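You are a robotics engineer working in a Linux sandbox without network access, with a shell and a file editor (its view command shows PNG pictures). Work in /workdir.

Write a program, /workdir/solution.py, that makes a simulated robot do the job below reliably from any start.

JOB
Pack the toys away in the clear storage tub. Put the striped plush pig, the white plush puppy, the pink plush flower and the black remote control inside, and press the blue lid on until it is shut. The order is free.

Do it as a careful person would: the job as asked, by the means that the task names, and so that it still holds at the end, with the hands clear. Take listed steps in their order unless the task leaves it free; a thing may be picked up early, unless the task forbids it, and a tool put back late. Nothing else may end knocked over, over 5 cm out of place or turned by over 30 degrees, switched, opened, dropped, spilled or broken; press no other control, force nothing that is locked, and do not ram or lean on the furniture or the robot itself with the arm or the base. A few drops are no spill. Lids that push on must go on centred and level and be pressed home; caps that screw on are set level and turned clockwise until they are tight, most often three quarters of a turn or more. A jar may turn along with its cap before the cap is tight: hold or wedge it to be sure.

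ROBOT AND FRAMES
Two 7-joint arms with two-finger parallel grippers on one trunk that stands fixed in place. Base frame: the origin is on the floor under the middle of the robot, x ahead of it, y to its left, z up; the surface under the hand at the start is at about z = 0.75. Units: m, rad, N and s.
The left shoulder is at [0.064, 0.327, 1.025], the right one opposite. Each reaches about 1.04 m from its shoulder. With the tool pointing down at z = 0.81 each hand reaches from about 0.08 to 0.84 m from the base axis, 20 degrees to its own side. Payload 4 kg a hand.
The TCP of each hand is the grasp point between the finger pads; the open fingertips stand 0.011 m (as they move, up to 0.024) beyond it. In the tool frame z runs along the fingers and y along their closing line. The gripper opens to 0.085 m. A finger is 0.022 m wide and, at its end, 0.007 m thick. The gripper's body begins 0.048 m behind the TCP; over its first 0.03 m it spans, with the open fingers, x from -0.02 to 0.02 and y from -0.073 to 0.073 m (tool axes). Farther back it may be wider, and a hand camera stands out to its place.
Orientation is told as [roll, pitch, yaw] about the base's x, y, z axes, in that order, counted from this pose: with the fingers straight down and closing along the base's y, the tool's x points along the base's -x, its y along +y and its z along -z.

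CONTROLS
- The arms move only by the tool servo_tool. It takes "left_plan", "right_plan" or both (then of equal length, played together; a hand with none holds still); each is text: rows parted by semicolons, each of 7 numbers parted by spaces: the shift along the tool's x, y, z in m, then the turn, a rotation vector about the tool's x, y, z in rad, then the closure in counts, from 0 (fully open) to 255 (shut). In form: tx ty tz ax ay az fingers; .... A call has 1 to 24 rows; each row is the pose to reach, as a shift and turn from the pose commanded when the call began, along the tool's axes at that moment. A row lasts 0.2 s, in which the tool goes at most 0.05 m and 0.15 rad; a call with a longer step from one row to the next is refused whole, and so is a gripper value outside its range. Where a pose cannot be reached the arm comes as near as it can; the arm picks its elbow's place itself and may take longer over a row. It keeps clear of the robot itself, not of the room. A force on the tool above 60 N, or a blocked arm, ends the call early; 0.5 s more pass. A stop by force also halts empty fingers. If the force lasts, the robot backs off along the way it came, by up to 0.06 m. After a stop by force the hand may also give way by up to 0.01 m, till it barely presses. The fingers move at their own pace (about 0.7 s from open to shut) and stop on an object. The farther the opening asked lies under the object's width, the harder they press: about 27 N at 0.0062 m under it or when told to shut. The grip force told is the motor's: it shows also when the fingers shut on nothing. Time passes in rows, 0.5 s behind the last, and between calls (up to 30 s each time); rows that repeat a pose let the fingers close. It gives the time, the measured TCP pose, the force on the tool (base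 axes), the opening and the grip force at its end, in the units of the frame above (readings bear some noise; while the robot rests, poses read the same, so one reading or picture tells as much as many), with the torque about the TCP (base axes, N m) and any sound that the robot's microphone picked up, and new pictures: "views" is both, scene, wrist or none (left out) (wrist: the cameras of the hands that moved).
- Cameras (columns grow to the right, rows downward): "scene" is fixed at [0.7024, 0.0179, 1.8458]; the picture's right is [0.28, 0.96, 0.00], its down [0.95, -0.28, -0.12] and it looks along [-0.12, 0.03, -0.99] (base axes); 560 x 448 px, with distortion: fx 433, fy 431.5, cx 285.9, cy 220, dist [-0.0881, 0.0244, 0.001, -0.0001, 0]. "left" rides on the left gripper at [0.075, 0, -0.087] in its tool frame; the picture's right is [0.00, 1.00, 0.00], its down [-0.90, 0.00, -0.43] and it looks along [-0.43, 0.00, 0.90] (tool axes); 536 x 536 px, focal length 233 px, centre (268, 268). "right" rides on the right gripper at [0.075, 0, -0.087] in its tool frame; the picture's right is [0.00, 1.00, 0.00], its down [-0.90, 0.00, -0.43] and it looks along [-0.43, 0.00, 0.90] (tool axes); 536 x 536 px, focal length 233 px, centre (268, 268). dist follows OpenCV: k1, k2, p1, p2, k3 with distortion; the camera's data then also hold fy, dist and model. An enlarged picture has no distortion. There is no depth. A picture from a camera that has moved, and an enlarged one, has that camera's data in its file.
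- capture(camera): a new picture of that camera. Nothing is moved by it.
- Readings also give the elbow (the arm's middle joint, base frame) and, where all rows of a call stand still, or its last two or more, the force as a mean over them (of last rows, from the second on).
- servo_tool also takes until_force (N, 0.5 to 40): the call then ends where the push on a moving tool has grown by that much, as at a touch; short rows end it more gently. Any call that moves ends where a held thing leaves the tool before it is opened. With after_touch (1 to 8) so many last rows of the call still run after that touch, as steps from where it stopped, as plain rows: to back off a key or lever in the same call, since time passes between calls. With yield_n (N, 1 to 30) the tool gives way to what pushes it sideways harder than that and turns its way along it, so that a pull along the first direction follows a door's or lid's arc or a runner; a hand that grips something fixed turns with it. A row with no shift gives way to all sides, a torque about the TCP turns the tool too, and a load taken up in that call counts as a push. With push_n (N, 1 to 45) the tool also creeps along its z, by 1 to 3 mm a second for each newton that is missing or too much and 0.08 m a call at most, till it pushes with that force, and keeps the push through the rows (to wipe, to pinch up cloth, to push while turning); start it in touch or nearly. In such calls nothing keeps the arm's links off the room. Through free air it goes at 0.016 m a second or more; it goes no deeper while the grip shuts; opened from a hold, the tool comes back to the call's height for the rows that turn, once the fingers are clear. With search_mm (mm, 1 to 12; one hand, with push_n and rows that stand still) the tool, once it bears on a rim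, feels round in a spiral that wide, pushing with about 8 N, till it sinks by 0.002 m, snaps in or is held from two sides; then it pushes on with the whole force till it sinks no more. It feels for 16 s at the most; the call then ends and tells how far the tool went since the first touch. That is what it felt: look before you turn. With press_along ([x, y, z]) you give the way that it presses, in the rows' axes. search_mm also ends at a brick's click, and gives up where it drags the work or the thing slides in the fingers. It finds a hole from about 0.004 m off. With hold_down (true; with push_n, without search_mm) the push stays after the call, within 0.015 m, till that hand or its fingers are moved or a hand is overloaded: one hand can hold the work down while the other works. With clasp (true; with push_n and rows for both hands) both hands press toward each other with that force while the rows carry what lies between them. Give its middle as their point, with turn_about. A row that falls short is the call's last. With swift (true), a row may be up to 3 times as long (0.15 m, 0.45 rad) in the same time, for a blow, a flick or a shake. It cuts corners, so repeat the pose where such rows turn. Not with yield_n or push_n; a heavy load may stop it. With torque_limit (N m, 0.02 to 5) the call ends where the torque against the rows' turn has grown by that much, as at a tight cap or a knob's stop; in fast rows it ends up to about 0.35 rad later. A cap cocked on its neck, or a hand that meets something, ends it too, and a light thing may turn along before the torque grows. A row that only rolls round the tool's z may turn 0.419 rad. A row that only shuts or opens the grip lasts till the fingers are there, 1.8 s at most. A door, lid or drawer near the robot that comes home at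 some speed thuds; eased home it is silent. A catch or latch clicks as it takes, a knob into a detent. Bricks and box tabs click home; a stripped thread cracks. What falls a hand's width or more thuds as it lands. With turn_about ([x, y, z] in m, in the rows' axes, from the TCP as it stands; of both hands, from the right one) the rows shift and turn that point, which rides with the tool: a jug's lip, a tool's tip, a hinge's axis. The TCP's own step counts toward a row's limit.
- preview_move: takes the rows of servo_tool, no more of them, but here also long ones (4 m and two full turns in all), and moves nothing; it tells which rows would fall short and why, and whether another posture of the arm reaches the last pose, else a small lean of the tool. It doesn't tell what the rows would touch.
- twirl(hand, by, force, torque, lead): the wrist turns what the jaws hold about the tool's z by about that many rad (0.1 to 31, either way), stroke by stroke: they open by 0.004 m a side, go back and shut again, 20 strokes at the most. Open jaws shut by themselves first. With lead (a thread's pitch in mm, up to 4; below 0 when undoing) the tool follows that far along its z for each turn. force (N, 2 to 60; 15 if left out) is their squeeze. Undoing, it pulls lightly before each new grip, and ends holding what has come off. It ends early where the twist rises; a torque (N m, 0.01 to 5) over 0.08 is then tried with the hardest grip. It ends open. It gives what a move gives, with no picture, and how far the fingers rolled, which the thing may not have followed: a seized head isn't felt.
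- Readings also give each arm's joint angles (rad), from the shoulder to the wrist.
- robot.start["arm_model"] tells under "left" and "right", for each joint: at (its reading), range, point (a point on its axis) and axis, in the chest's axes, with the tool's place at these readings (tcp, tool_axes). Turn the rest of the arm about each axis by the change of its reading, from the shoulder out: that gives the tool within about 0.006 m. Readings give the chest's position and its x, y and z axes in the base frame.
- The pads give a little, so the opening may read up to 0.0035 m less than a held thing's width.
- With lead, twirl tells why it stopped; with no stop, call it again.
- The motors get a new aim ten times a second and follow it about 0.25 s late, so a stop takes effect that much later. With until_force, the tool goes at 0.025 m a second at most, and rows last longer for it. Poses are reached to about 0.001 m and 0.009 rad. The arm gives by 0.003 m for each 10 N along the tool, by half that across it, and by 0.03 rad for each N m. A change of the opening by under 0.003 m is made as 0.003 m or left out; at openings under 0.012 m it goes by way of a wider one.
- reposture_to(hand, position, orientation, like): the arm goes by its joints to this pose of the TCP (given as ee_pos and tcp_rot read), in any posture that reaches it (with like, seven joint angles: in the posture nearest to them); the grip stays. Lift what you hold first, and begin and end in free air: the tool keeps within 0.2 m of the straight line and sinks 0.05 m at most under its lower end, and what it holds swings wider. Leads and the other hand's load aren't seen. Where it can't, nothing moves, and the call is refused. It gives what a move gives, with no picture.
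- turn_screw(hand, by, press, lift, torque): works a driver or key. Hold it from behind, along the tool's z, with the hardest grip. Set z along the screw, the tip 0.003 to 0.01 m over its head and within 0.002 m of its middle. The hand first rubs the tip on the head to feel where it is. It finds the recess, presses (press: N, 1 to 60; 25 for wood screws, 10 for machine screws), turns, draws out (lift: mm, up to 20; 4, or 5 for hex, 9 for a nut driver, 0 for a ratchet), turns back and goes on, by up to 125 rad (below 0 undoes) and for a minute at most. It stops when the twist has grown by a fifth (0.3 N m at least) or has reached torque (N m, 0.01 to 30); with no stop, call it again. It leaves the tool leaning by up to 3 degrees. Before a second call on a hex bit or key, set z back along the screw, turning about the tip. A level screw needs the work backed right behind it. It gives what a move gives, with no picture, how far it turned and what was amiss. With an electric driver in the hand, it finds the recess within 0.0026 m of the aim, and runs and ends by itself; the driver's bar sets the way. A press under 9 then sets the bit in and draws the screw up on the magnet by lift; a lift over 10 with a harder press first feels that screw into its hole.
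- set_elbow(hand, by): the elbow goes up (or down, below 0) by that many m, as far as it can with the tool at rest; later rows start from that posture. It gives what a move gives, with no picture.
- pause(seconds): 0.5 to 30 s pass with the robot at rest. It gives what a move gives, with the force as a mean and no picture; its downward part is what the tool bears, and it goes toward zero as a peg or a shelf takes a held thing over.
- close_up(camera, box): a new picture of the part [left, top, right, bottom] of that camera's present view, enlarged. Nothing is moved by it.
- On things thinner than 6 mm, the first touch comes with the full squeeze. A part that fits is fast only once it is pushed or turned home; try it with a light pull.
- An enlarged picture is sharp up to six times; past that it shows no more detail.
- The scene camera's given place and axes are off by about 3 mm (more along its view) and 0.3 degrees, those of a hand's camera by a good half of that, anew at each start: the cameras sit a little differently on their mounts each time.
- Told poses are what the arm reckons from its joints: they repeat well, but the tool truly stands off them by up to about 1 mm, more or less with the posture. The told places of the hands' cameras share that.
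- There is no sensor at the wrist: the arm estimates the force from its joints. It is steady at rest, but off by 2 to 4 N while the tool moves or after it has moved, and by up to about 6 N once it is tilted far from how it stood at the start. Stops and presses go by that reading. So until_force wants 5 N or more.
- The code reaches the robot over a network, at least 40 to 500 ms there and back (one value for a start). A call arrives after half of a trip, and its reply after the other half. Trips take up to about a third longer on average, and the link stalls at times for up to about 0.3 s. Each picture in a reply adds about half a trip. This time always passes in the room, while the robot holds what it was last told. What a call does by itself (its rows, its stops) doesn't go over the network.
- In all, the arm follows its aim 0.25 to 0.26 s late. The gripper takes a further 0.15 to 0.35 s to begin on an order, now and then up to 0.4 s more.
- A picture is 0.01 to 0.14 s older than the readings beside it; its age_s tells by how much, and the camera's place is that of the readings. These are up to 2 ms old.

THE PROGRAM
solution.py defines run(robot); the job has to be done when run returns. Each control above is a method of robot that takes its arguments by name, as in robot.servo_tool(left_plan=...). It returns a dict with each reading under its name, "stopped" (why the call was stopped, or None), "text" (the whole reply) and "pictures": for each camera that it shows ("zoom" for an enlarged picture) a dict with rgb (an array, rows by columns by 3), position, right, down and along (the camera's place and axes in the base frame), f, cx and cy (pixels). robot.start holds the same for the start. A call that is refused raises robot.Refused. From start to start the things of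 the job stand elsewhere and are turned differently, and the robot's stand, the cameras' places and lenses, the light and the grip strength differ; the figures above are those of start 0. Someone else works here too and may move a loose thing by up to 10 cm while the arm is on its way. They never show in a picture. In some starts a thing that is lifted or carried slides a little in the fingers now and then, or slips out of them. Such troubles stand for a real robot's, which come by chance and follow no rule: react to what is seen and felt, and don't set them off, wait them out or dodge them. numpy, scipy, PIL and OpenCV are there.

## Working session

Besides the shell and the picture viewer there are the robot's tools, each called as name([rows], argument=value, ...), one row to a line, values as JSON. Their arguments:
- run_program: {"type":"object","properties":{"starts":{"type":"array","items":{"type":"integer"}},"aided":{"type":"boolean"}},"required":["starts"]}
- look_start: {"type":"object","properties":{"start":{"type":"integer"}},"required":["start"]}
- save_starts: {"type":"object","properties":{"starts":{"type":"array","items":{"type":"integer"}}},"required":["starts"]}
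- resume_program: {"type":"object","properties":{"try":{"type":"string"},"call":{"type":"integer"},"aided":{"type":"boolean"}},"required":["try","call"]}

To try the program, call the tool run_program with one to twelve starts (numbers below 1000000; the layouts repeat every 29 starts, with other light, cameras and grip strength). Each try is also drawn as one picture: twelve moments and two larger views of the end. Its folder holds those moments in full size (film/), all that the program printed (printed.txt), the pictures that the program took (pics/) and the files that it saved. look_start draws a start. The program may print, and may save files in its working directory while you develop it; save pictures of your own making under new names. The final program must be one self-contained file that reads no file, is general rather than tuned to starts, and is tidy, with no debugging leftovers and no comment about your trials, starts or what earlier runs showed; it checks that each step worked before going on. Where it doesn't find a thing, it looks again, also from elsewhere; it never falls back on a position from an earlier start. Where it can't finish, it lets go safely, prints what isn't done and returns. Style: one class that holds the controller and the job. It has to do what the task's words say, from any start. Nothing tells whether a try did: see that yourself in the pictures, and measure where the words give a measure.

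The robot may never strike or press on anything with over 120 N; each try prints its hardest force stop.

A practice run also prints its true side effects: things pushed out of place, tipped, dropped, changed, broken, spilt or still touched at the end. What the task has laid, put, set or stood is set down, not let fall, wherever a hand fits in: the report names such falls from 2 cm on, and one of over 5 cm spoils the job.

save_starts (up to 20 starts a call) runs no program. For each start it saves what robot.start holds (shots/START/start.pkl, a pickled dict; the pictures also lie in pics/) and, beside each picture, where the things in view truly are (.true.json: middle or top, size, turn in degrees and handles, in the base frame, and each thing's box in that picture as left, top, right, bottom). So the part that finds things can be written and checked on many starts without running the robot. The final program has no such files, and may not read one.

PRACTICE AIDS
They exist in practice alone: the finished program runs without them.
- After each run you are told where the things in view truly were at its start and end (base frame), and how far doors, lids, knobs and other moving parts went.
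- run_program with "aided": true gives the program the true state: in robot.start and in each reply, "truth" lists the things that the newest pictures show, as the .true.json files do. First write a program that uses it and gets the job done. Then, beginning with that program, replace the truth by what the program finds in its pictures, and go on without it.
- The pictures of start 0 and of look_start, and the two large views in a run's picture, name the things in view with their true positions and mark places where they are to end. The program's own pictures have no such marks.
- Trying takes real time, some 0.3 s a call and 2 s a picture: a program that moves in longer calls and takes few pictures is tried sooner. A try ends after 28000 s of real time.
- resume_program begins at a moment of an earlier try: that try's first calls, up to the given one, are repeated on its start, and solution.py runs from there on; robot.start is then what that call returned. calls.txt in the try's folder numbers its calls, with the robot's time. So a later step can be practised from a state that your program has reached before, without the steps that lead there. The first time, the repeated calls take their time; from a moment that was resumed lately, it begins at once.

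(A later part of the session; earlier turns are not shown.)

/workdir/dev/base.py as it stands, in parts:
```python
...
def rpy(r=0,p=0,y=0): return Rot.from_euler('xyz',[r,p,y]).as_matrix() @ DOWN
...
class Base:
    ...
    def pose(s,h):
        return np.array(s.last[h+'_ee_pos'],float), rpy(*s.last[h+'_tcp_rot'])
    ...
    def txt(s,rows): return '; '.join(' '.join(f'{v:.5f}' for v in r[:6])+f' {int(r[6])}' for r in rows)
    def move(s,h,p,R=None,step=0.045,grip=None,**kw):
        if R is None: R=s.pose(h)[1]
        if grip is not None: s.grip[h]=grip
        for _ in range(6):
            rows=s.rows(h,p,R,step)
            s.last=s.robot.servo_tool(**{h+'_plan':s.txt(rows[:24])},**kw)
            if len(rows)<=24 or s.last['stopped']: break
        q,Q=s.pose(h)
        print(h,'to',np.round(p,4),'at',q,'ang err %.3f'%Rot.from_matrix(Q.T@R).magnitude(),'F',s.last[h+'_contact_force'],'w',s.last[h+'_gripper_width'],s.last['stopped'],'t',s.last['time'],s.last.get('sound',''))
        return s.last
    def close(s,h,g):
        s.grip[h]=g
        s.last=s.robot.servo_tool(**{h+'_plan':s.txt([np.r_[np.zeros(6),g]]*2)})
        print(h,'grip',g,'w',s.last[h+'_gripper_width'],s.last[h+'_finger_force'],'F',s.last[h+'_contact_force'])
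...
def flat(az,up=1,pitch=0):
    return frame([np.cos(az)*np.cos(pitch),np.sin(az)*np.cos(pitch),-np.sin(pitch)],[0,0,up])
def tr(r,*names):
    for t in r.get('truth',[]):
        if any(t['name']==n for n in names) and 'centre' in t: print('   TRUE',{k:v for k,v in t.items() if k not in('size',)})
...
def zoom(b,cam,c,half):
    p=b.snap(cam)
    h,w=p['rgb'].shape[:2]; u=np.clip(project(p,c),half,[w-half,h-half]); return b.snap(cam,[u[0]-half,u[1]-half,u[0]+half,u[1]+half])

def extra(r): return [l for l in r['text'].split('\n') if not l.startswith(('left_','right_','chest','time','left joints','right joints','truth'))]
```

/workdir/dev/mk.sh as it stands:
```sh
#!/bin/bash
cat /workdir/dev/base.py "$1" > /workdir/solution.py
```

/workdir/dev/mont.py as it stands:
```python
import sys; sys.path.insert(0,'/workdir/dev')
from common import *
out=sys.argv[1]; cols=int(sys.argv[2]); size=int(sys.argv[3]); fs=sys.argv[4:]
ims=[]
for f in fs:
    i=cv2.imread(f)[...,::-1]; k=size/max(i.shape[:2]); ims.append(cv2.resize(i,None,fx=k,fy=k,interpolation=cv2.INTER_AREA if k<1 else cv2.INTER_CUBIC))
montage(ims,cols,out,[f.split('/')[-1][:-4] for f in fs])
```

```bash
cd /workdir; head -c 4200 runs/010_start0/printed.txt | cut -c1-220; python3 dev/mont.py v/b.png 3 600 $(ls runs/010_start0/pics/*zoom.png | grep -v 000_)
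```

```text
left to [0.6  0.36 0.96] at [0.6    0.3609 0.9599] ang err 0.003 F [0.7, 0.2, -0.7] w 0.0852 None t 61.5 
left to [0.815 0.39  0.92 ] at [0.815  0.3899 0.9201] ang err 0.006 F [-0.4, 0.2, -0.8] w 0.0 None t 65.8 
left to [0.815 0.39  0.89 ] at [0.8149 0.3897 0.8899] ang err 0.003 F [-0.6, 0.5, -1.4] w 0.0 None t 67.4 
left to [0.815 0.39  0.86 ] at [0.8146 0.3896 0.8832] ang err 0.003 F [-1.4, -0.3, 1.5] w 0.0 stopped in row 7 (left hand): the force on the tool changed by as much as was asked; the commanded pose now lies on the row's 
[-1.0, -0.3, 3.3]
right to [0.8146 0.1776 0.8685] at [0.8147 0.1781 0.8684] ang err 0.002 F [5.6, -0.4, -1.6] w 0.0179 None t 72.0 
   TRUE {'name': 'storage tub', 'centre': [0.82, 0.31, 0.802], 'yaw': -90.0, 'tilt': 0, 'foot_top_z': [0.75, 0.854]}
   TRUE {'name': 'tub lid', 'centre': [0.822, 0.31, 0.86], 'yaw': -91.0, 'tilt': 3, 'foot_top_z': [0.848, 0.872]}
right to [0.8037 0.1496 0.8685] at [0.8039 0.149  0.8687] ang err 0.001 F [5.2, 0.3, -1.8] w 0.0179 None t 74.6 
[]
   TRUE {'name': 'storage tub', 'centre': [0.82, 0.309, 0.802], 'yaw': -90.0, 'tilt': 0, 'foot_top_z': [0.75, 0.854]}
   TRUE {'name': 'tub lid', 'centre': [0.82, 0.309, 0.856], 'yaw': -92.0, 'tilt': 0, 'foot_top_z': [0.85, 0.861]}
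left to [0.815 0.39  0.9  ] at [0.8148 0.3906 0.8981] ang err 0.006 F [0.1, 1.1, 1.1] w 0.0 None t 76.2 
   TRUE {'name': 'storage tub', 'centre': [0.82, 0.309, 0.802], 'yaw': -90.0, 'tilt': 0, 'foot_top_z': [0.75, 0.854]}
   TRUE {'name': 'tub lid', 'centre': [0.82, 0.309, 0.856], 'yaw': -91.0, 'tilt': 0, 'foot_top_z': [0.85, 0.861]}
left to [0.815 0.31  0.9  ] at [0.8146 0.3106 0.9008] ang err 0.001 F [-0.5, 0.0, 0.2] w 0.0 None t 78.3 
left to [0.815 0.31  0.89 ] at [0.8156 0.3097 0.8902] ang err 0.001 F [-1.2, 0.0, -0.6] w 0.0 None t 79.8 
left to [0.815 0.31  0.86 ] at [0.8153 0.3096 0.8828] ang err 0.005 F [0.2, -0.5, 0.0] w 0.0 stopped in row 8 (left hand): the force on the tool changed by as much as was asked; the commanded pose now lies on the row's l
[0.8154, 0.3094, 0.8828] [0.4, -0.2, 0.8] []
   TRUE {'name': 'tub lid', 'centre': [0.82, 0.309, 0.856], 'yaw': -91.0, 'tilt': 0, 'foot_top_z': [0.85, 0.861]}
[0.8154, 0.3094, 0.8828] [-0.2, -0.1, 2.1] []
   TRUE {'name': 'tub lid', 'centre': [0.82, 0.309, 0.856], 'yaw': -91.0, 'tilt': 0, 'foot_top_z': [0.85, 0.861]}
[0.8154, 0.3094, 0.8827] [-0.8, -0.1, 3.2] []
   TRUE {'name': 'tub lid', 'centre': [0.82, 0.309, 0.856], 'yaw': -91.0, 'tilt': 0, 'foot_top_z': [0.85, 0.861]}
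[0.8155, 0.3094, 0.8827] [-1.3, -0.3, 4.2] []
   TRUE {'name': 'tub lid', 'centre': [0.82, 0.309, 0.856], 'yaw': -91.0, 'tilt': 0, 'foot_top_z': [0.85, 0.861]}
[0.8155, 0.3095, 0.8827] [-1.8, -0.1, 5.3] []
   TRUE {'name': 'tub lid', 'centre': [0.82, 0.309, 0.856], 'yaw': -91.0, 'tilt': 0, 'foot_top_z': [0.85, 0.861]}
[0.8156, 0.3095, 0.8827] [-2.4, -0.3, 6.3] []
   TRUE {'name': 'tub lid', 'centre': [0.82, 0.309, 0.856], 'yaw': -91.0, 'tilt': 0, 'foot_top_z': [0.85, 0.861]}
[0.8158, 0.3095, 0.8827] [-2.5, -0.2, 7.4] []
   TRUE {'name': 'tub lid', 'centre': [0.82, 0.309, 0.856], 'yaw': -91.0, 'tilt': 0, 'foot_top_z': [0.85, 0.861]}
[0.8158, 0.3095, 0.8827] [-1.2, -0.3, 8.0] []
   TRUE {'name': 'tub lid', 'centre': [0.82, 0.309, 0.856], 'yaw': -91.0, 'tilt': 0, 'foot_top_z': [0.85, 0.861]}
[0.8158, 0.3096, 0.8827] [-1.5, -0.3, 9.0] []
   TRUE {'name': 'tub lid', 'centre': [0.82, 0.309, 0.856], 'yaw': -91.0, 'tilt': 0, 'foot_top_z': [0.85, 0.861]}
[0.816, 0.3096, 0.8825] [-1.9, -0.3, 10.0] []
   TRUE {'name': 'tub lid', 'centre': [0.821, 0.309, 0.856], 'yaw': -91.0, 'tilt': 0, 'foot_top_z': [0.85, 0.861]}
[0.816, 0.3096, 0.8825] [-2.3, -0.3, 11.1] []
   TRUE {'name': 'tub lid', 'centre': [0.821, 0.309, 0.856], 'yaw': -91.0, 'tilt': 0, 'foot_top_z': [0.85, 0.861]}
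[0.8161, 0.3096, 0.8825] [-2.6, -0.4, 12.2] []
   TRUE {'name': 'tub lid', 'centre': [0.821, 0.309, 0.856], 'yaw': -91.0, 'tilt': 0, 'foot_top_z': [0.85, 0.861]}
[0.8162, 0.3096, 0.8825] [-3.1, -0.2, 13.2] []
   TRUE {'name': 'tub lid', 'centre': [0.821, 0.309, 0.856], 'yaw': -92.0, 'tilt': 0, 'foot_top_z': [0.85, 0.861]}
[0.8163, 
```

View /workdir/v/b.png

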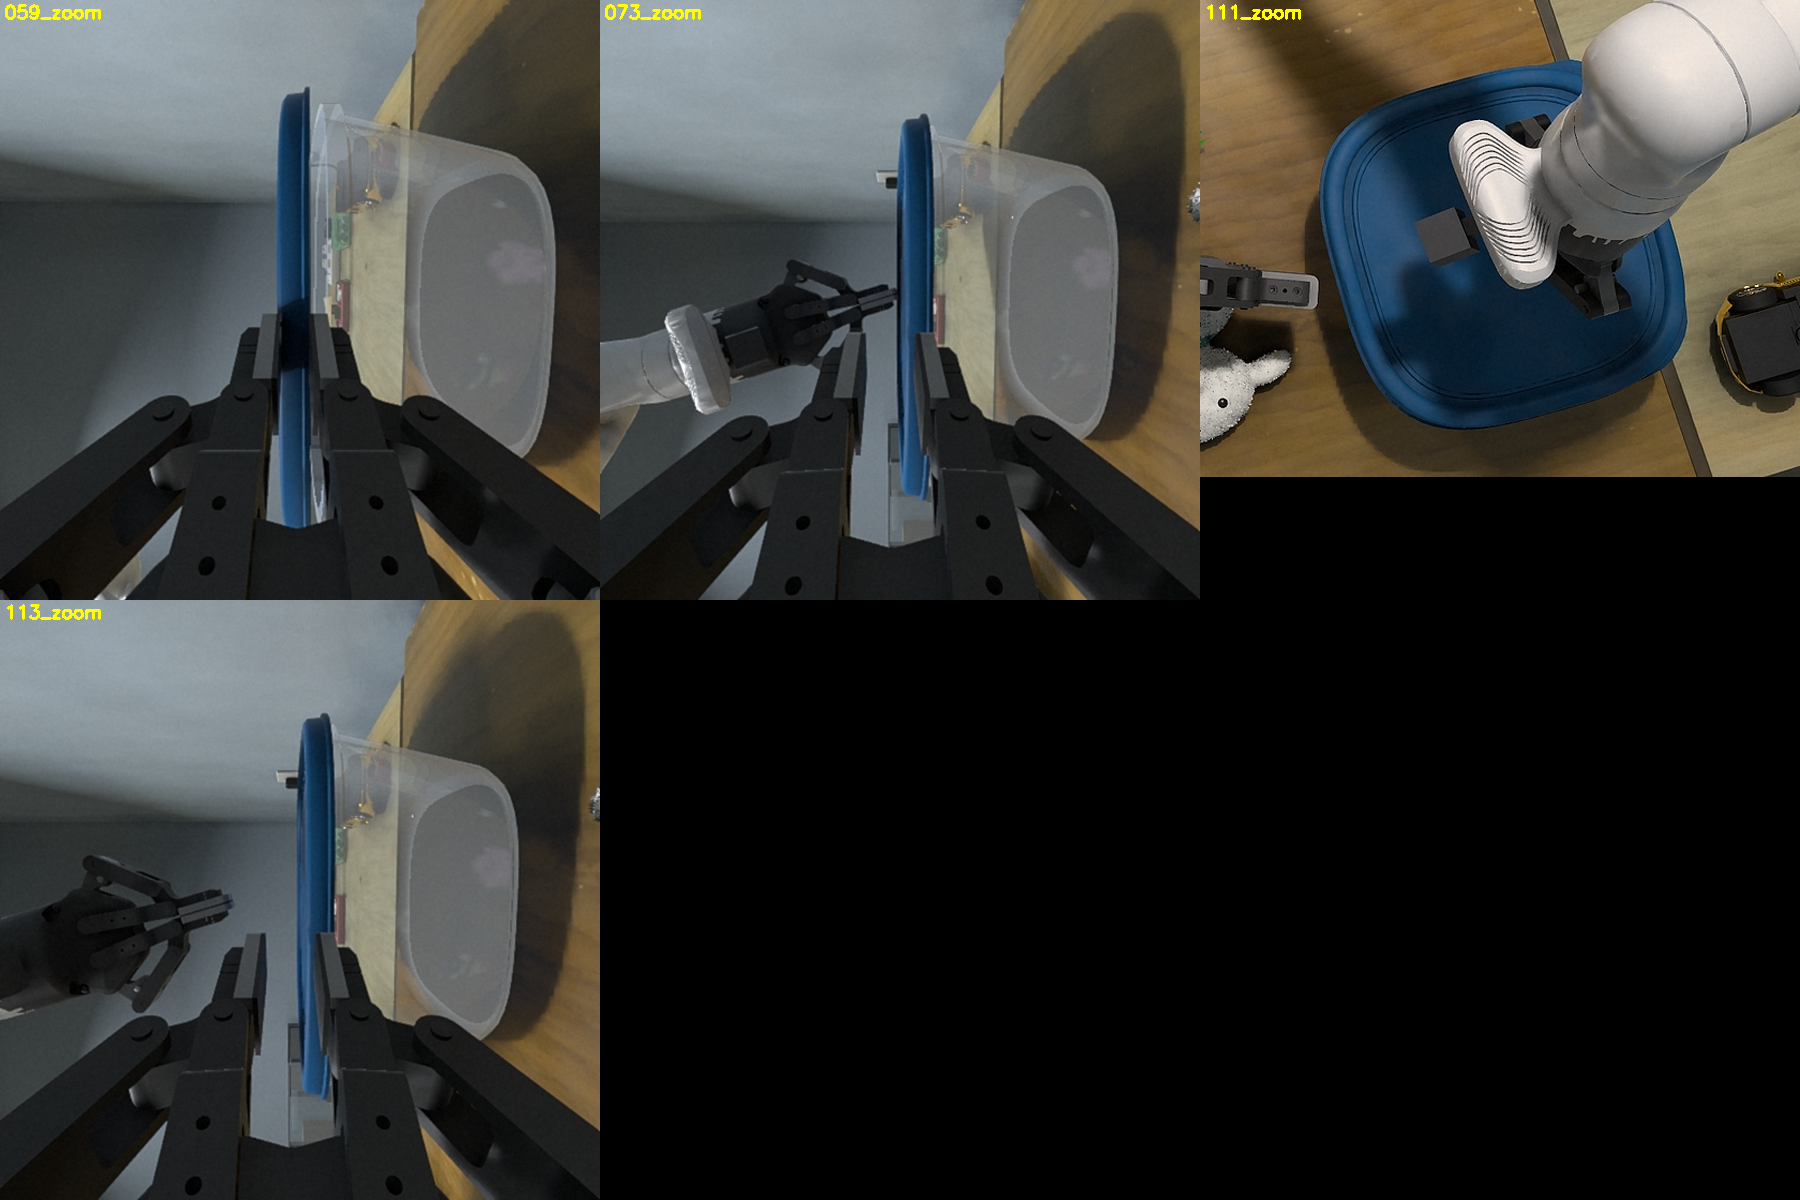

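```bash
cd /workdir/dev; cat > e8.py <<'E'
def run(robot):
    b=Base(robot); b.grip['right']=200; b.grip['left']=255
    b.last=robot.pause(seconds=0.5)
    R=rpy(0,-0.3,0)@Rot.from_euler('z',-1.57).as_matrix()
    b.move('left',[0.815,0.31,0.89],R)
    b.move('left',[0.815,0.31,0.86],R,step=0.002,until_force=5)
    for f in (15,20,25,30,35,40,45):
        b.last=robot.servo_tool(left_plan=b.txt([np.r_[0,0,0,0,0,0,255]]*10),push_n=f,press_along=list(R.T@[0,0,-1.0]))
        print(f,b.last['left_ee_pos'],b.last['left_contact_force'],extra(b.last), [k for k in b.last if not k.startswith(('left_','right_'))])
        tr(robot.capture(camera='scene'),'tub lid')
    b.move('left',[0.815,0.31,0.95],R)
    tr(robot.capture(camera='scene'),'tub lid','storage tub')
    zoom(b,'right',[0.82,0.31,0.86],200)
E
./mk.sh e8.py; tail -1 ../runs/010_start0/calls.txt
```

```text
95 105.6 s close_up
```

resume_program(try="runs/010_start0", call=95, aided=true)

```text
start 0: the program ran to its end; ended at 133 s after 21 calls; force stops 0; side effects: none; picture: runs/011_start0/film.png
truly, at the start (base frame, m): remote control middle [0.563, 0.327, 0.761], turned -70.0 degrees; storage tub top [0.82, 0.31, 0.753], turned -90.0 degrees; striped plush pig middle [0.5, -0.104, 0.776]; storage tub middle [0.82, 0.31, 0.802], turned -90.0 degrees; plush puppy middle [0.84, 0.081, 0.768]; plush flower middle [0.692, -0.049, 0.768]; drive stick middle [0.582, 0.287, 0.787], turned to -0.0 degrees (shut 0.0, open 25.0); light button middle [0.533, 0.354, 0.764], slid to -0.0 (shut 0.0, open 0.003); artificial plant middle [0.683, 0.084, 0.781], turned -129.0 degrees
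truly, at the end (base frame, m): remote control middle [0.563, 0.327, 0.761], turned -70.0 degrees; storage tub top [0.835, 0.31, 0.753], turned -91.0 degrees; striped plush pig middle [0.5, -0.104, 0.776]; storage tub middle [0.835, 0.31, 0.802], turned -91.0 degrees; plush puppy middle [0.84, 0.081, 0.768]; plush flower middle [0.692, -0.049, 0.768]; tub lid middle [0.835, 0.31, 0.856], turned -92.0 degrees; artificial plant middle [0.683, 0.084, 0.781], turned -129.0 degrees; drive stick middle [0.582, 0.287, 0.787], turned to -0.0 degrees (shut 0.0, open 25.0); front wheels middle [0.95, 0.496, 0.781], turned to 6.0 degrees (shut 0.0, open 360.0); clear pencil case lid middle [1.044, -0.015, 0.776], turned to -0.0 degrees (shut 0.0, open 115.0); battery cover middle [0.95, 0.544, 0.794], turned -90.0 degrees; clear pencil case middle [1.046, -0.015, 0.76], turned -91.0 degrees; screwdriver middle [1.048, -0.037, 0.76], turned -90.0 degrees; radio car middle [0.95, 0.548, 0.773], turned -90.0 degrees; rear wheels middle [0.95, 0.599, 0.788], turned to 0.0 degrees (shut 0.0, open 360.0)
truly, parts that move: drive stick turns from 0 (shut) to 25 (open) degrees: -0 at the start, -0 to -0 on the way, -0 at the end; light button slides from 0 (shut) to 3 (open) mm: -0 at the start, -0 to -0 on the way, -0 at the end; clear pencil case lid turns from 0 (shut) to 115 (open) degrees: -0 at the start, -0 to -0 on the way, -0 at the end; front wheels turns from 0 (shut) to 360 (open) degrees: 6 at the start, 6 to 6 on the way, 6 at the end; rear wheels turns from 0 (shut) to 360 (open) degrees: 0 at the start, 0 to 0 on the way, 0 at the end
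[0.85, 0.861]}
20 [0.8165, 0.3103, 0.8822] [-6.2, -0.6, 20.5] [] ['stopped', 'text', 'time', "left joints allow a turn about the tool's z of", 'chest position', 'chest axes', 'truth', 'pictures']
   TRUE {'name': 'tub lid', 'centre': [0.823, 0.31, 0.856], 'yaw': -92.0, 'tilt': 0, 'foot_top_z': [0.85, 0.861]}
25 [0.817, 0.3102, 0.8823] [-7.8, -0.5, 24.7] [] ['stopped', 'text', 'time', "left joints allow a turn about the tool's z of", 'chest position', 'chest axes', 'truth', 'pictures']
   TRUE {'name': 'tub lid', 'centre': [0.823, 0.31, 0.856], 'yaw': -92.0, 'tilt': 0, 'foot_top_z': [0.85, 0.861]}
30 [0.8176, 0.31, 0.8822] [-8.7, -0.3, 30.3] [] ['stopped', 'text', 'time', "left joints allow a turn about the tool's z of", 'chest position', 'chest axes', 'truth', 'pictures']
   TRUE {'name': 'tub lid', 'centre': [0.824, 0.309, 0.856], 'yaw': -92.0, 'tilt': 0, 'foot_top_z': [0.85, 0.861]}
35 [0.8182, 0.31, 0.882] [-10.0, -0.4, 35.3] [] ['stopped', 'text', 'time', "left joints allow a turn about the tool's z of", 'chest position', 'chest axes', 'truth', 'pictures']
   TRUE {'name': 'tub lid', 'centre': [0.825, 0.309, 0.856], 'yaw': -92.0, 'tilt': 0, 'foot_top_z': [0.85, 0.861]}
40 [0.82, 0.3106, 0.8825] [-1.1, -0.3, 2.3] ['stops so far: 1', 'stopped in row 10 (left hand): the arm was blocked (hand on something outside); the commanded pose is now the measured one'] ['stopped', 'text', 'time', "left joints allow a turn about the tool's z of", 'chest position', 'chest axes', 'stops so far', 'stopped in row 10 (left hand)', 'truth', 'pictures']
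   TRUE {'name': 'tub lid', 'centre': [0.826, 0.31, 0.856], 'yaw': -92.0, 'tilt': 0, 'foot_top_z': [0.85, 0.861]}
45 [0.8279, 0.3107, 0.8824] [-1.6, -1.4, 3.7] ['stops so far: 2', 'stopped in row 10 (left hand): the arm was blocked (hand on something outside); the commanded pose is now the measured one'] ['stopped', 'text', 'time', "left joints allow a turn about the tool's z of", 'chest position', 'chest axes', 'stops so far', 'stopped in row 10 (left hand)', 'truth', 'pictures']
   TRUE {'name': 'tub lid', 'centre': [0.835, 0.31, 0.856], 'yaw': -92.0, 'tilt': 0, 'foot_top_z': [0.85, 0.861]}
left to [0.815 0.31  0.95 ] at [0.8151 0.3107 0.949 ] ang err 0.001 F [0.2, 0.3, 0.2] w 0.0 None t 132.6 
   TRUE {'name': 'storage tub', 'centre': [0.835, 0.31, 0.802], 'yaw': -91.0, 'tilt': 0, 'foot_top_z': [0.75, 0.854]}
   TRUE {'name': 'tub lid', 'centre': [0.835, 0.31, 0.856], 'yaw': -92.0, 'tilt': 0, 'foot_top_z': [0.85, 0.861]}
```

```bash
cd /workdir/dev; python3 - <<'E'
s=open('base.py').read()
s=s.replace("s.last['stopped'],'t',s.last['time'],s.last.get('sound',''))","'t',s.last['time'],[l[:90] for l in extra(s.last)])")
open('base.py','w').write(s)
E
cat > e9.py <<'E'
def run(robot):
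    b=Base(robot); b.grip['right']=200; b.grip['left']=255
    b.last=robot.pause(seconds=0.5)
    R=rpy(0,-0.3,0)@Rot.from_euler('z',-1.57).as_matrix()
    c=np.array([0.835,0.31])
    for d in ([-0.07,0],[0,0.07],[0.06,0],[0,-0.07]):
        b.move('left',np.r_[c+d,0.90],R)
        b.move('left',np.r_[c+d,0.86],R,step=0.002,until_force=5)
        b.last=robot.servo_tool(left_plan=b.txt([np.r_[0,0,0,0,0,0,255]]*10),push_n=28,press_along=list(R.T@[0,0,-1.0]))
        print(b.last['left_ee_pos'],b.last['left_contact_force'],extra(b.last))
        tr(robot.capture(camera='scene'),'tub lid','storage tub')
        b.last=robot.servo_tool(left_plan=b.txt([np.r_[R.T@[0,0,0.045],0,0,0,255]]))
    b.move('left',[0.7,0.4,1.0],R)
    r=robot.capture(camera='scene'); c=np.array([t for t in r['truth'] if t['name']=='tub lid'][0]['centre'])
    F=flat(np.radians(88),-1); g=c+[0,-0.1165-0.017,0]
    b.move('right',g-F[:,2]*0.02,F,grip=150)
    b.move('right',g,F,step=0.005)
    b.close('right',255)
    b.move('right',g+[0,0,0.02],F,step=0.003)
    tr(robot.capture(camera='scene'),'tub lid','storage tub')
    zoom(b,'right',[0.82,0.31,0.86],200)
E
./mk.sh e9.py; tail -1 ../runs/011_start0/calls.txt
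```

```text
116 133.2 s close_up
```

resume_program(try="runs/011_start0", call=116, aided=true)

```text
start 0: the program ran to its end; ended at 182 s after 31 calls; force stops 0; side effects: none; picture: runs/012_start0/film.png
truly, at the start (base frame, m): remote control middle [0.563, 0.327, 0.761], turned -70.0 degrees; storage tub top [0.82, 0.31, 0.753], turned -90.0 degrees; striped plush pig middle [0.5, -0.104, 0.776]; storage tub middle [0.82, 0.31, 0.802], turned -90.0 degrees; plush puppy middle [0.84, 0.081, 0.768]; plush flower middle [0.692, -0.049, 0.768]; drive stick middle [0.582, 0.287, 0.787], turned to -0.0 degrees (shut 0.0, open 25.0); light button middle [0.533, 0.354, 0.764], slid to -0.0 (shut 0.0, open 0.003); artificial plant middle [0.683, 0.084, 0.781], turned -129.0 degrees
truly, at the end (base frame, m): remote control middle [0.563, 0.327, 0.761], turned -70.0 degrees; storage tub top [0.839, 0.308, 0.753], turned -91.0 degrees; striped plush pig middle [0.5, -0.104, 0.776]; storage tub middle [0.839, 0.308, 0.802], turned -91.0 degrees; plush puppy middle [0.84, 0.081, 0.768]; plush flower middle [0.692, -0.049, 0.768]; tub lid middle [0.838, 0.308, 0.856], turned -92.0 degrees; artificial plant middle [0.683, 0.084, 0.781], turned -129.0 degrees; drive stick middle [0.582, 0.287, 0.787], turned to -0.0 degrees (shut 0.0, open 25.0); clear pencil case lid middle [1.044, -0.015, 0.776], turned to -0.0 degrees (shut 0.0, open 115.0); clear pencil case middle [1.046, -0.015, 0.76], turned -91.0 degrees; screwdriver middle [1.048, -0.037, 0.76], turned -90.0 degrees; front wheels middle [0.95, 0.496, 0.781], turned to 6.0 degrees (shut 0.0, open 360.0); battery cover middle [0.95, 0.544, 0.794], turned -90.0 degrees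; radio car middle [0.95, 0.548, 0.773], turned -90.0 degrees; rear wheels middle [0.95, 0.599, 0.788], turned to 0.0 degrees (shut 0.0, open 360.0)
truly, parts that move: drive stick turns from 0 (shut) to 25 (open) degrees: -0 at the start, -0 to -0 on the way, -0 at the end; light button slides from 0 (shut) to 3 (open) mm: -0 at the start, -0 to -0 on the way, -0 at the end; front wheels turns from 0 (shut) to 360 (open) degrees: 6 at the start, 6 to 6 on the way, 6 at the end; clear pencil case lid turns from 0 (shut) to 115 (open) degrees: -0 at the start, -0 to -0 on the way, -0 at the end; rear wheels turns from 0 (shut) to 360 (open) degrees: 0 at the start, 0 to 0 on the way, 0 at the end
.31  0.9  ] at [0.8689 0.3393 0.898 ] ang err 0.008 F [-0.2, -0.4, -0.7] w 0.0 t 155.0 ['left hand out of reach, approached as far as the arm can: row 2 (row 2: joint 4 at its end', 'stops so far: 2']
left to [0.895 0.31  0.86 ] at [0.8763 0.3262 0.8826] ang err 0.018 F [-1.0, -0.6, 0.7] w 0.0 t 159.9 ['left hand out of reach, approached as far as the arm can: row 6 (row 6: joint 4 at its end', 'stops so far: 2', 'stopped in row 7 (left hand): the force on the tool changed by as much as was asked; the c']
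[0.8786, 0.3266, 0.882] [-8.7, 0.4, 28.0] ['stops so far: 2']
   TRUE {'name': 'storage tub', 'centre': [0.839, 0.309, 0.802], 'yaw': -91.0, 'tilt': 0, 'foot_top_z': [0.75, 0.854]}
   TRUE {'name': 'tub lid', 'centre': [0.839, 0.309, 0.856], 'yaw': -92.0, 'tilt': 0, 'foot_top_z': [0.85, 0.861]}
left to [0.835 0.24  0.9  ] at [0.8361 0.2418 0.9012] ang err 0.006 F [0.3, -0.1, 0.5] w 0.0 t 165.8 ['stops so far: 2']
left to [0.835 0.24  0.86 ] at [0.8355 0.2398 0.8828] ang err 0.008 F [-0.6, -0.2, 1.9] w 0.0 t 168.9 ['stops so far: 2', 'stopped in row 12 (left hand): the force on the tool changed by as much as was asked; the ']
[0.8373, 0.2395, 0.8822] [-8.1, 1.7, 29.3] ['stops so far: 2']
   TRUE {'name': 'storage tub', 'centre': [0.84, 0.308, 0.802], 'yaw': -91.0, 'tilt': 0, 'foot_top_z': [0.75, 0.854]}
   TRUE {'name': 'tub lid', 'centre': [0.84, 0.308, 0.856], 'yaw': -92.0, 'tilt': 0, 'foot_top_z': [0.85, 0.862]}
left to [0.7 0.4 1. ] at [0.6985 0.4009 0.9986] ang err 0.005 F [0.2, -1.1, 0.6] w 0.0 t 176.0 ['stops so far: 2']
right to [0.8373 0.1545 0.856 ] at [0.8183 0.152  0.8625] ang err 0.175 F [4.7, -1.4, -1.6] w 0.0352 t 178.0 ['right hand out of reach, approached as far as the arm can: row 2 (row 2: joint 4 at its en', 'stops so far: 2']
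right to [0.838  0.1745 0.856 ] at [0.8181 0.1514 0.8631] ang err 0.177 F [4.4, -1.6, -0.2] w 0.0352 t 179.1 ['right hand out of reach, approached as far as the arm can: row 1 (row 1: joint 4 at its en', 'stops so far: 2']
right grip 255 w 0.0 21.0 F [4.9, -0.5, -0.8]
right to [0.838  0.1745 0.876 ] at [0.8171 0.1528 0.8639] ang err 0.168 F [4.0, -1.2, -2.3] w 0.0 t 181.8 ['right hand out of reach, approached as far as the arm can: row 2 (row 2: joint 4 at its en', 'stops so far: 2']
   TRUE {'name': 'storage tub', 'centre': [0.839, 0.308, 0.802], 'yaw': -91.0, 'tilt': 0, 'foot_top_z': [0.75, 0.854]}
   TRUE {'name': 'tub lid', 'centre': [0.838, 0.308, 0.856], 'yaw': -92.0, 'tilt': 0, 'foot_top_z': [0.85, 0.861]}
```

```bash
cd /workdir/dev; cat > e9.py <<'E'
def run(robot):
    b=Base(robot); b.grip['right']=255; b.grip['left']=255
    b.last=robot.pause(seconds=0.5)
    c=np.array([0.838,0.308,0.856])
    F=flat(np.radians(62),-1); d=F[:,2]; g=c+[-0.04,-0.113,0]-d*0.018
    b.move('right',g-d*0.04,F,grip=150)
    b.move('right',g,F,step=0.005)
    b.close('right',255)
    b.move('right',g+[0,0,0.02],F,step=0.003)
    tr(robot.capture(camera='scene'),'tub lid','storage tub')
    zoom(b,'right',[0.82,0.31,0.86],200)
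E
./mk.sh e9.py; head -c 1500 ../runs/012_start0/printed.txt | cut -c1-200;  tail -1 ../runs/012_start0/calls.txt
```

```text
left to [0.765 0.31  0.9  ] at [0.7662 0.3097 0.8988] ang err 0.003 F [0.0, 0.2, -1.2] w 0.0 t 136.3 ['stops so far: 2']
left to [0.765 0.31  0.86 ] at [0.7657 0.3099 0.8828] ang err 0.003 F [-1.0, -0.7, 0.0] w 0.0 t 139.3 ['stops so far: 2', 'stopped in row 12 (left hand): the force on the tool changed by as much as wa
[0.7689, 0.3104, 0.8823] [-7.7, -1.0, 27.5] ['stops so far: 2']
   TRUE {'name': 'storage tub', 'centre': [0.84, 0.31, 0.802], 'yaw': -91.0, 'tilt': 0, 'foot_top_z': [0.75, 0.854]}
   TRUE {'name': 'tub lid', 'centre': [0.84, 0.31, 0.856], 'yaw': -92.0, 'tilt': 0, 'foot_top_z': [0.85, 0.861]}
left to [0.835 0.38  0.9  ] at [0.8346 0.3792 0.9001] ang err 0.004 F [-0.3, -0.4, -0.7] w 0.0 t 145.0 ['stops so far: 2']
left to [0.835 0.38  0.86 ] at [0.8342 0.3798 0.8823] ang err 0.002 F [-0.2, -1.3, 1.7] w 0.0 t 147.9 ['stops so far: 2', 'stopped in row 11 (left hand): the force on the tool changed by as much as wa
[0.8375, 0.38, 0.8821] [-7.2, -0.2, 27.9] ['stops so far: 2']
   TRUE {'name': 'storage tub', 'centre': [0.838, 0.31, 0.802], 'yaw': -91.0, 'tilt': 0, 'foot_top_z': [0.75, 0.854]}
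   TRUE {'name': 'tub lid', 'centre': [0.838, 0.31, 0.856], 'yaw': -92.0, 'tilt': 0, 'foot_top_z': [0.85, 0.861]}
left to [0.895 0.31  0.9  ] at [0.8689 0.3393 0.898 ] ang err 0.008 F [-0.2, -0.4, -0.7] w 0.0 t 155.0 ['left hand out of reach, approached as far as the arm can: row 2 (row 2: joint 4 at its end', 's
left to [0.895 0.31
147 182.4 s close_up
```

resume_program(try="runs/012_start0", call=147, aided=true)

```text
start 0: the program ran to its end; ended at 193 s after 8 calls; force stops 0; side effects: tub is still touched; tub/cap is still touched; picture: runs/013_start0/film.png
truly, at the start (base frame, m): remote control middle [0.563, 0.327, 0.761], turned -70.0 degrees; storage tub top [0.82, 0.31, 0.753], turned -90.0 degrees; striped plush pig middle [0.5, -0.104, 0.776]; storage tub middle [0.82, 0.31, 0.802], turned -90.0 degrees; plush puppy middle [0.84, 0.081, 0.768]; plush flower middle [0.692, -0.049, 0.768]; drive stick middle [0.582, 0.287, 0.787], turned to -0.0 degrees (shut 0.0, open 25.0); light button middle [0.533, 0.354, 0.764], slid to -0.0 (shut 0.0, open 0.003); artificial plant middle [0.683, 0.084, 0.781], turned -129.0 degrees
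truly, at the end (base frame, m): remote control middle [0.563, 0.327, 0.761], turned -70.0 degrees; storage tub top [0.839, 0.299, 0.763], turned -91.0 degrees; striped plush pig middle [0.5, -0.104, 0.776]; storage tub middle [0.84, 0.304, 0.811], turned -91.0 degrees; plush puppy middle [0.84, 0.081, 0.768]; plush flower middle [0.692, -0.049, 0.768]; tub lid middle [0.84, 0.309, 0.865], turned -92.0 degrees; artificial plant middle [0.683, 0.084, 0.781], turned -129.0 degrees; drive stick middle [0.582, 0.287, 0.787], turned to -0.0 degrees (shut 0.0, open 25.0); clear pencil case lid middle [1.044, -0.015, 0.776], turned to -0.0 degrees (shut 0.0, open 115.0); clear pencil case middle [1.046, -0.015, 0.76], turned -91.0 degrees; screwdriver middle [1.048, -0.037, 0.76], turned -90.0 degrees; front wheels middle [0.95, 0.496, 0.781], turned to 6.0 degrees (shut 0.0, open 360.0); battery cover middle [0.95, 0.544, 0.794], turned -90.0 degrees; radio car middle [0.95, 0.548, 0.773], turned -90.0 degrees; rear wheels middle [0.95, 0.599, 0.788], turned to 0.0 degrees (shut 0.0, open 360.0)
truly, parts that move: drive stick turns from 0 (shut) to 25 (open) degrees: -0 at the start, -0 to -0 on the way, -0 at the end; light button slides from 0 (shut) to 3 (open) mm: -0 at the start, -0 to -0 on the way, -0 at the end; front wheels turns from 0 (shut) to 360 (open) degrees: 6 at the start, 6 to 6 on the way, 6 at the end; clear pencil case lid turns from 0 (shut) to 115 (open) degrees: -0 at the start, -0 to -0 on the way, -0 at the end; rear wheels turns from 0 (shut) to 360 (open) degrees: 0 at the start, 0 to 0 on the way, 0 at the end
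right to [0.7708 0.1438 0.856 ] at [0.7701 0.1438 0.8569] ang err 0.005 F [5.8, 0.8, -1.4] w 0.0348 t 185.6 ['stops so far: 2']
right to [0.7895 0.1791 0.856 ] at [0.7892 0.1796 0.8549] ang err 0.005 F [3.7, -1.9, -0.5] w 0.0348 t 188.0 ['stops so far: 2']
right grip 255 w 0.0108 27.4 F [3.5, -0.2, -1.5]
right to [0.7895 0.1791 0.876 ] at [0.7898 0.1791 0.876 ] ang err 0.006 F [4.7, -0.1, -4.2] w 0.0108 t 191.9 ['stops so far: 2']
   TRUE {'name': 'storage tub', 'centre': [0.839, 0.304, 0.811], 'yaw': -91.0, 'tilt': 6, 'foot_top_z': [0.746, 0.876]}
   TRUE {'name': 'tub lid', 'centre': [0.84, 0.309, 0.865], 'yaw': -92.0, 'tilt': 6, 'foot_top_z': [0.845, 0.884]}
```

```bash
cd /workdir/dev; cat > e9.py <<'E'
def run(robot):
    b=Base(robot); b.grip['right']=255; b.grip['left']=255
    b.last=robot.pause(seconds=0.5)
    g,F=b.pose('right')
    for k in (0.02,0.04,0.06,0.09):
        b.move('right',g+[0,0,k],F,step=0.003)
        tr(robot.capture(camera='scene'),'tub lid','storage tub')
        if k==0.04: zoom(b,'right',[0.82,0.31,0.86],200)
    zoom(b,'right',[0.82,0.31,0.86],200)
E
./mk.sh e9.py; tail -1 ../runs/013_start0/calls.txt
```

```text
155 192.4 s close_up
```

resume_program(try="runs/013_start0", call=155, aided=true)

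```text
start 0: the program ran to its end; ended at 204 s after 13 calls; force stops 0; side effects: tub was pushed out of place; tub is still touched; tub/cap is still touched; picture: runs/014_start0/film.png
truly, at the start (base frame, m): remote control middle [0.563, 0.327, 0.761], turned -70.0 degrees; storage tub top [0.82, 0.31, 0.753], turned -90.0 degrees; striped plush pig middle [0.5, -0.104, 0.776]; storage tub middle [0.82, 0.31, 0.802], turned -90.0 degrees; plush puppy middle [0.84, 0.081, 0.768]; plush flower middle [0.692, -0.049, 0.768]; drive stick middle [0.582, 0.287, 0.787], turned to -0.0 degrees (shut 0.0, open 25.0); light button middle [0.533, 0.354, 0.764], slid to -0.0 (shut 0.0, open 0.003); artificial plant middle [0.683, 0.084, 0.781], turned -129.0 degrees
truly, at the end (base frame, m): remote control middle [0.563, 0.327, 0.761], turned -70.0 degrees; storage tub top [0.838, 0.295, 0.849], turned -91.0 degrees; striped plush pig middle [0.5, -0.104, 0.776]; storage tub middle [0.839, 0.302, 0.898], turned -91.0 degrees; plush puppy middle [0.84, 0.081, 0.768]; plush flower middle [0.692, -0.049, 0.768]; tub lid middle [0.84, 0.309, 0.951], turned -92.0 degrees; artificial plant middle [0.683, 0.084, 0.781], turned -129.0 degrees; drive stick middle [0.582, 0.287, 0.787], turned to -0.0 degrees (shut 0.0, open 25.0); light button middle [0.533, 0.354, 0.764], slid to -0.0 (shut 0.0, open 0.003); front wheels middle [0.95, 0.496, 0.781], turned to 6.0 degrees (shut 0.0, open 360.0); battery cover middle [0.95, 0.544, 0.794], turned -90.0 degrees; radio car middle [0.95, 0.548, 0.773], turned -90.0 degrees; clear pencil case lid middle [1.044, -0.015, 0.776], turned to -0.0 degrees (shut 0.0, open 115.0); rear wheels middle [0.95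, 0.599, 0.788], turned to 0.0 degrees (shut 0.0, open 360.0); screwdriver middle [1.048, -0.037, 0.76], turned -90.0 degrees
truly, parts that move: drive stick turns from 0 (shut) to 25 (open) degrees: -0 at the start, -0 to -0 on the way, -0 at the end; light button slides from 0 (shut) to 3 (open) mm: -0 at the start, -0 to -0 on the way, -0 at the end; clear pencil case lid turns from 0 (shut) to 115 (open) degrees: -0 at the start, -0 to -0 on the way, -0 at the end; front wheels turns from 0 (shut) to 360 (open) degrees: 6 at the start, 6 to 6 on the way, 6 at the end; rear wheels turns from 0 (shut) to 360 (open) degrees: 0 at the start, 0 to 0 on the way, 0 at the end
right to [0.7899 0.1789 0.8959] at [0.7899 0.1796 0.8956] ang err 0.002 F [4.2, -0.2, -3.5] w 0.0108 t 195.7 ['stops so far: 2']
   TRUE {'name': 'storage tub', 'centre': [0.839, 0.303, 0.829], 'yaw': -91.0, 'tilt': 7, 'foot_top_z': [0.761, 0.896]}
   TRUE {'name': 'tub lid', 'centre': [0.84, 0.31, 0.882], 'yaw': -92.0, 'tilt': 7, 'foot_top_z': [0.86, 0.904]}
right to [0.7899 0.1789 0.9159] at [0.7899 0.1787 0.9165] ang err 0.003 F [4.8, -1.1, -4.7] w 0.0108 t 198.0 ['stops so far: 2']
   TRUE {'name': 'storage tub', 'centre': [0.839, 0.302, 0.849], 'yaw': -91.0, 'tilt': 7, 'foot_top_z': [0.781, 0.917]}
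   TRUE {'name': 'tub lid', 'centre': [0.84, 0.309, 0.902], 'yaw': -92.0, 'tilt': 7, 'foot_top_z': [0.88, 0.925]}
right to [0.7899 0.1789 0.9359] at [0.7897 0.1788 0.9357] ang err 0.002 F [4.8, -0.1, -3.8] w 0.0108 t 200.7 ['stops so far: 2']
   TRUE {'name': 'storage tub', 'centre': [0.839, 0.302, 0.868], 'yaw': -91.0, 'tilt': 8, 'foot_top_z': [0.8, 0.936]}
   TRUE {'name': 'tub lid', 'centre': [0.84, 0.309, 0.922], 'yaw': -92.0, 'tilt': 8, 'foot_top_z': [0.899, 0.944]}
right to [0.7899 0.1789 0.9659] at [0.7893 0.1787 0.966 ] ang err 0.002 F [4.3, -0.1, -4.4] w 0.0108 t 203.8 ['stops so far: 2']
   TRUE {'name': 'storage tub', 'centre': [0.839, 0.302, 0.898], 'yaw': -91.0, 'tilt': 8, 'foot_top_z': [0.83, 0.966]}
   TRUE {'name': 'tub lid', 'centre': [0.84, 0.309, 0.951], 'yaw': -92.0, 'tilt': 8, 'foot_top_z': [0.928, 0.974]}
```

```bash
cd /workdir/dev; cat > e9.py <<'E'
def run(robot):
    b=Base(robot); b.grip['right']=200; b.grip['left']=255
    b.last=robot.pause(seconds=0.5)
    p,R=b.pose('left'); b.move('left',[0.72,0.39,1.0],R)
    c=np.array([0.82,0.309,0.856])
    F=flat(np.radians(64),-1); d=F[:,2]; g=c+[-0.035,-0.113,0]-d*0.018
    b.move('right',g-d*0.04,F,grip=150)
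    b.move('right',g,F,step=0.005)
    b.close('right',255)
    for k in (0.01,0.03):
        b.move('right',g+[0,0,k],F,step=0.003)
        tr(robot.capture(camera='scene'),'tub lid','storage tub')
E
./mk.sh e9.py; sed -n 45,66p ../runs/010_start0/calls.txt | tr '\n' ';'
```

```text
45 59.5 s pause;46 61.5 s servo_tool;47 65.8 s servo_tool;48 67.4 s servo_tool;49 69.4 s servo_tool;50 70.6 s servo_tool;51 72.0 s servo_tool;52 72.1 s capture;53 74.6 s servo_tool;54 74.7 s capture;55 74.9 s capture;56 75.2 s close_up;57 76.2 s servo_tool;58 76.4 s capture;59 78.3 s servo_tool;60 79.8 s servo_tool;61 82.1 s servo_tool;62 83.3 s servo_tool;63 83.5 s capture;64 84.8 s servo_tool;65 84.9 s capture;66 86.2 s servo_tool;
```

resume_program(try="runs/010_start0", call=58, aided=true)

```text
start 0: the program ran to its end; ended at 88 s after 9 calls; force stops 0; side effects: tub is still touched; tub/cap is still touched; tub does not stay where it was left; tub/cap does not stay where it was left; picture: runs/015_start0/film.png
truly, at the start (base frame, m): remote control middle [0.563, 0.327, 0.761], turned -70.0 degrees; storage tub top [0.82, 0.31, 0.753], turned -90.0 degrees; striped plush pig middle [0.5, -0.104, 0.776]; storage tub middle [0.82, 0.31, 0.802], turned -90.0 degrees; plush puppy middle [0.84, 0.081, 0.768]; plush flower middle [0.692, -0.049, 0.768]; drive stick middle [0.582, 0.287, 0.787], turned to -0.0 degrees (shut 0.0, open 25.0); light button middle [0.533, 0.354, 0.764], slid to -0.0 (shut 0.0, open 0.003); artificial plant middle [0.683, 0.084, 0.781], turned -129.0 degrees
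truly, at the end (base frame, m): remote control middle [0.563, 0.327, 0.761], turned -70.0 degrees; storage tub top [0.823, 0.298, 0.771], turned -90.0 degrees; striped plush pig middle [0.5, -0.104, 0.776]; storage tub middle [0.823, 0.304, 0.819], turned -90.0 degrees; plush puppy middle [0.84, 0.081, 0.768]; plush flower middle [0.692, -0.049, 0.768]; tub lid middle [0.823, 0.311, 0.872], turned -91.0 degrees; artificial plant middle [0.679, 0.08, 0.782], turned -127.0 degrees; drive stick middle [0.582, 0.287, 0.787], turned to -0.0 degrees (shut 0.0, open 25.0); front wheels middle [0.95, 0.496, 0.781], turned to 6.0 degrees (shut 0.0, open 360.0); battery cover middle [0.95, 0.544, 0.794], turned -90.0 degrees; clear pencil case lid middle [1.044, -0.015, 0.776], turned to -0.0 degrees (shut 0.0, open 115.0); clear pencil case middle [1.046, -0.015, 0.76], turned -91.0 degrees; screwdriver middle [1.048, -0.037, 0.76], turned -90.0 degrees; radio car middle [0.95, 0.548, 0.773], turned -90.0 degrees; rear wheels middle [0.95, 0.599, 0.788], turned to 0.0 degrees (shut 0.0, open 360.0)
truly, parts that move: drive stick turns from 0 (shut) to 25 (open) degrees: -0 at the start, -0 to -0 on the way, -0 at the end; light button slides from 0 (shut) to 3 (open) mm: -0 at the start, -0 to -0 on the way, -0 at the end; clear pencil case lid turns from 0 (shut) to 115 (open) degrees: -0 at the start, -0 to -0 on the way, -0 at the end; front wheels turns from 0 (shut) to 360 (open) degrees: 6 at the start, 6 to 6 on the way, 6 at the end; rear wheels turns from 0 (shut) to 360 (open) degrees: 0 at the start, 0 to 0 on the way, 0 at the end
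left to [0.72 0.39 1.  ] at [0.7195 0.39   0.999 ] ang err 0.000 F [-0.6, 0.0, -1.1] w 0.0 t 79.0 []
right to [0.7596 0.1439 0.856 ] at [0.7599 0.1436 0.8567] ang err 0.007 F [2.5, 0.8, -2.5] w 0.0352 t 80.2 []
right to [0.7771 0.1798 0.856 ] at [0.7763 0.1806 0.8555] ang err 0.006 F [3.8, -1.7, -1.3] w 0.0352 t 82.7 []
right grip 255 w 0.0108 26.8 F [4.1, -1.7, -1.6]
right to [0.7771 0.1798 0.866 ] at [0.777  0.1803 0.8658] ang err 0.003 F [4.0, 1.2, -3.4] w 0.0108 t 85.9 []
   TRUE {'name': 'storage tub', 'centre': [0.823, 0.31, 0.807], 'yaw': -90.0, 'tilt': 3, 'foot_top_z': [0.748, 0.866]}
   TRUE {'name': 'tub lid', 'centre': [0.822, 0.313, 0.861], 'yaw': -91.0, 'tilt': 3, 'foot_top_z': [0.848, 0.873]}
right to [0.7771 0.1798 0.886 ] at [0.7771 0.1792 0.8861] ang err 0.005 F [5.8, 0.6, -5.8] w 0.0108 t 88.2 []
   TRUE {'name': 'storage tub', 'centre': [0.823, 0.304, 0.819], 'yaw': -90.0, 'tilt': 8, 'foot_top_z': [0.753, 0.885]}
   TRUE {'name': 'tub lid', 'centre': [0.823, 0.311, 0.872], 'yaw': -91.0, 'tilt': 8, 'foot_top_z': [0.851, 0.893]}
```

```bash
cd /workdir; ls runs/011_start0/film runs/011_start0/pics | head -40 | tr '\n' ' '; python3 -c "
import cv2,glob,numpy as np
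f=cv2.imread('runs/011_start0/film.png')[600:]
z=cv2.imread(sorted(glob.glob('runs/011_start0/pics/*zoom.png'))[-1]); print(z.shape)
z=cv2.resize(z,(f.shape[1]//2,f.shape[1]//2))
z2=cv2.resize(cv2.imread(sorted(glob.glob('runs/014_start0/pics/*zoom.png'))[-1]),z.shape[:2])
cv2.imwrite('v/a.png',np.vstack([f,np.hstack([z,z2])]))"
```

```text
runs/011_start0/film: 00_58s.png 01_72s.png 02_78s.png 03_89s.png 04_95s.png 05_107s.png 06_113s.png 07_118s.png 08_121s.png 09_127s.png 10_131s.png 11_133s.png  runs/011_start0/pics: 118_zoom.json 118_zoom.png 124_scene.json 124_scene.png 126_scene.json 126_scene.png 128_scene.json 128_scene.png 130_scene.json 130_scene.png 132_scene.json 132_scene.png 134_scene.json 134_scene.png 136_scene.json 136_scene.png 138_scene.json 138_scene.png 139_right.json 139_right.png 140_zoom.json 140_zoom.png (536, 536, 3)
```

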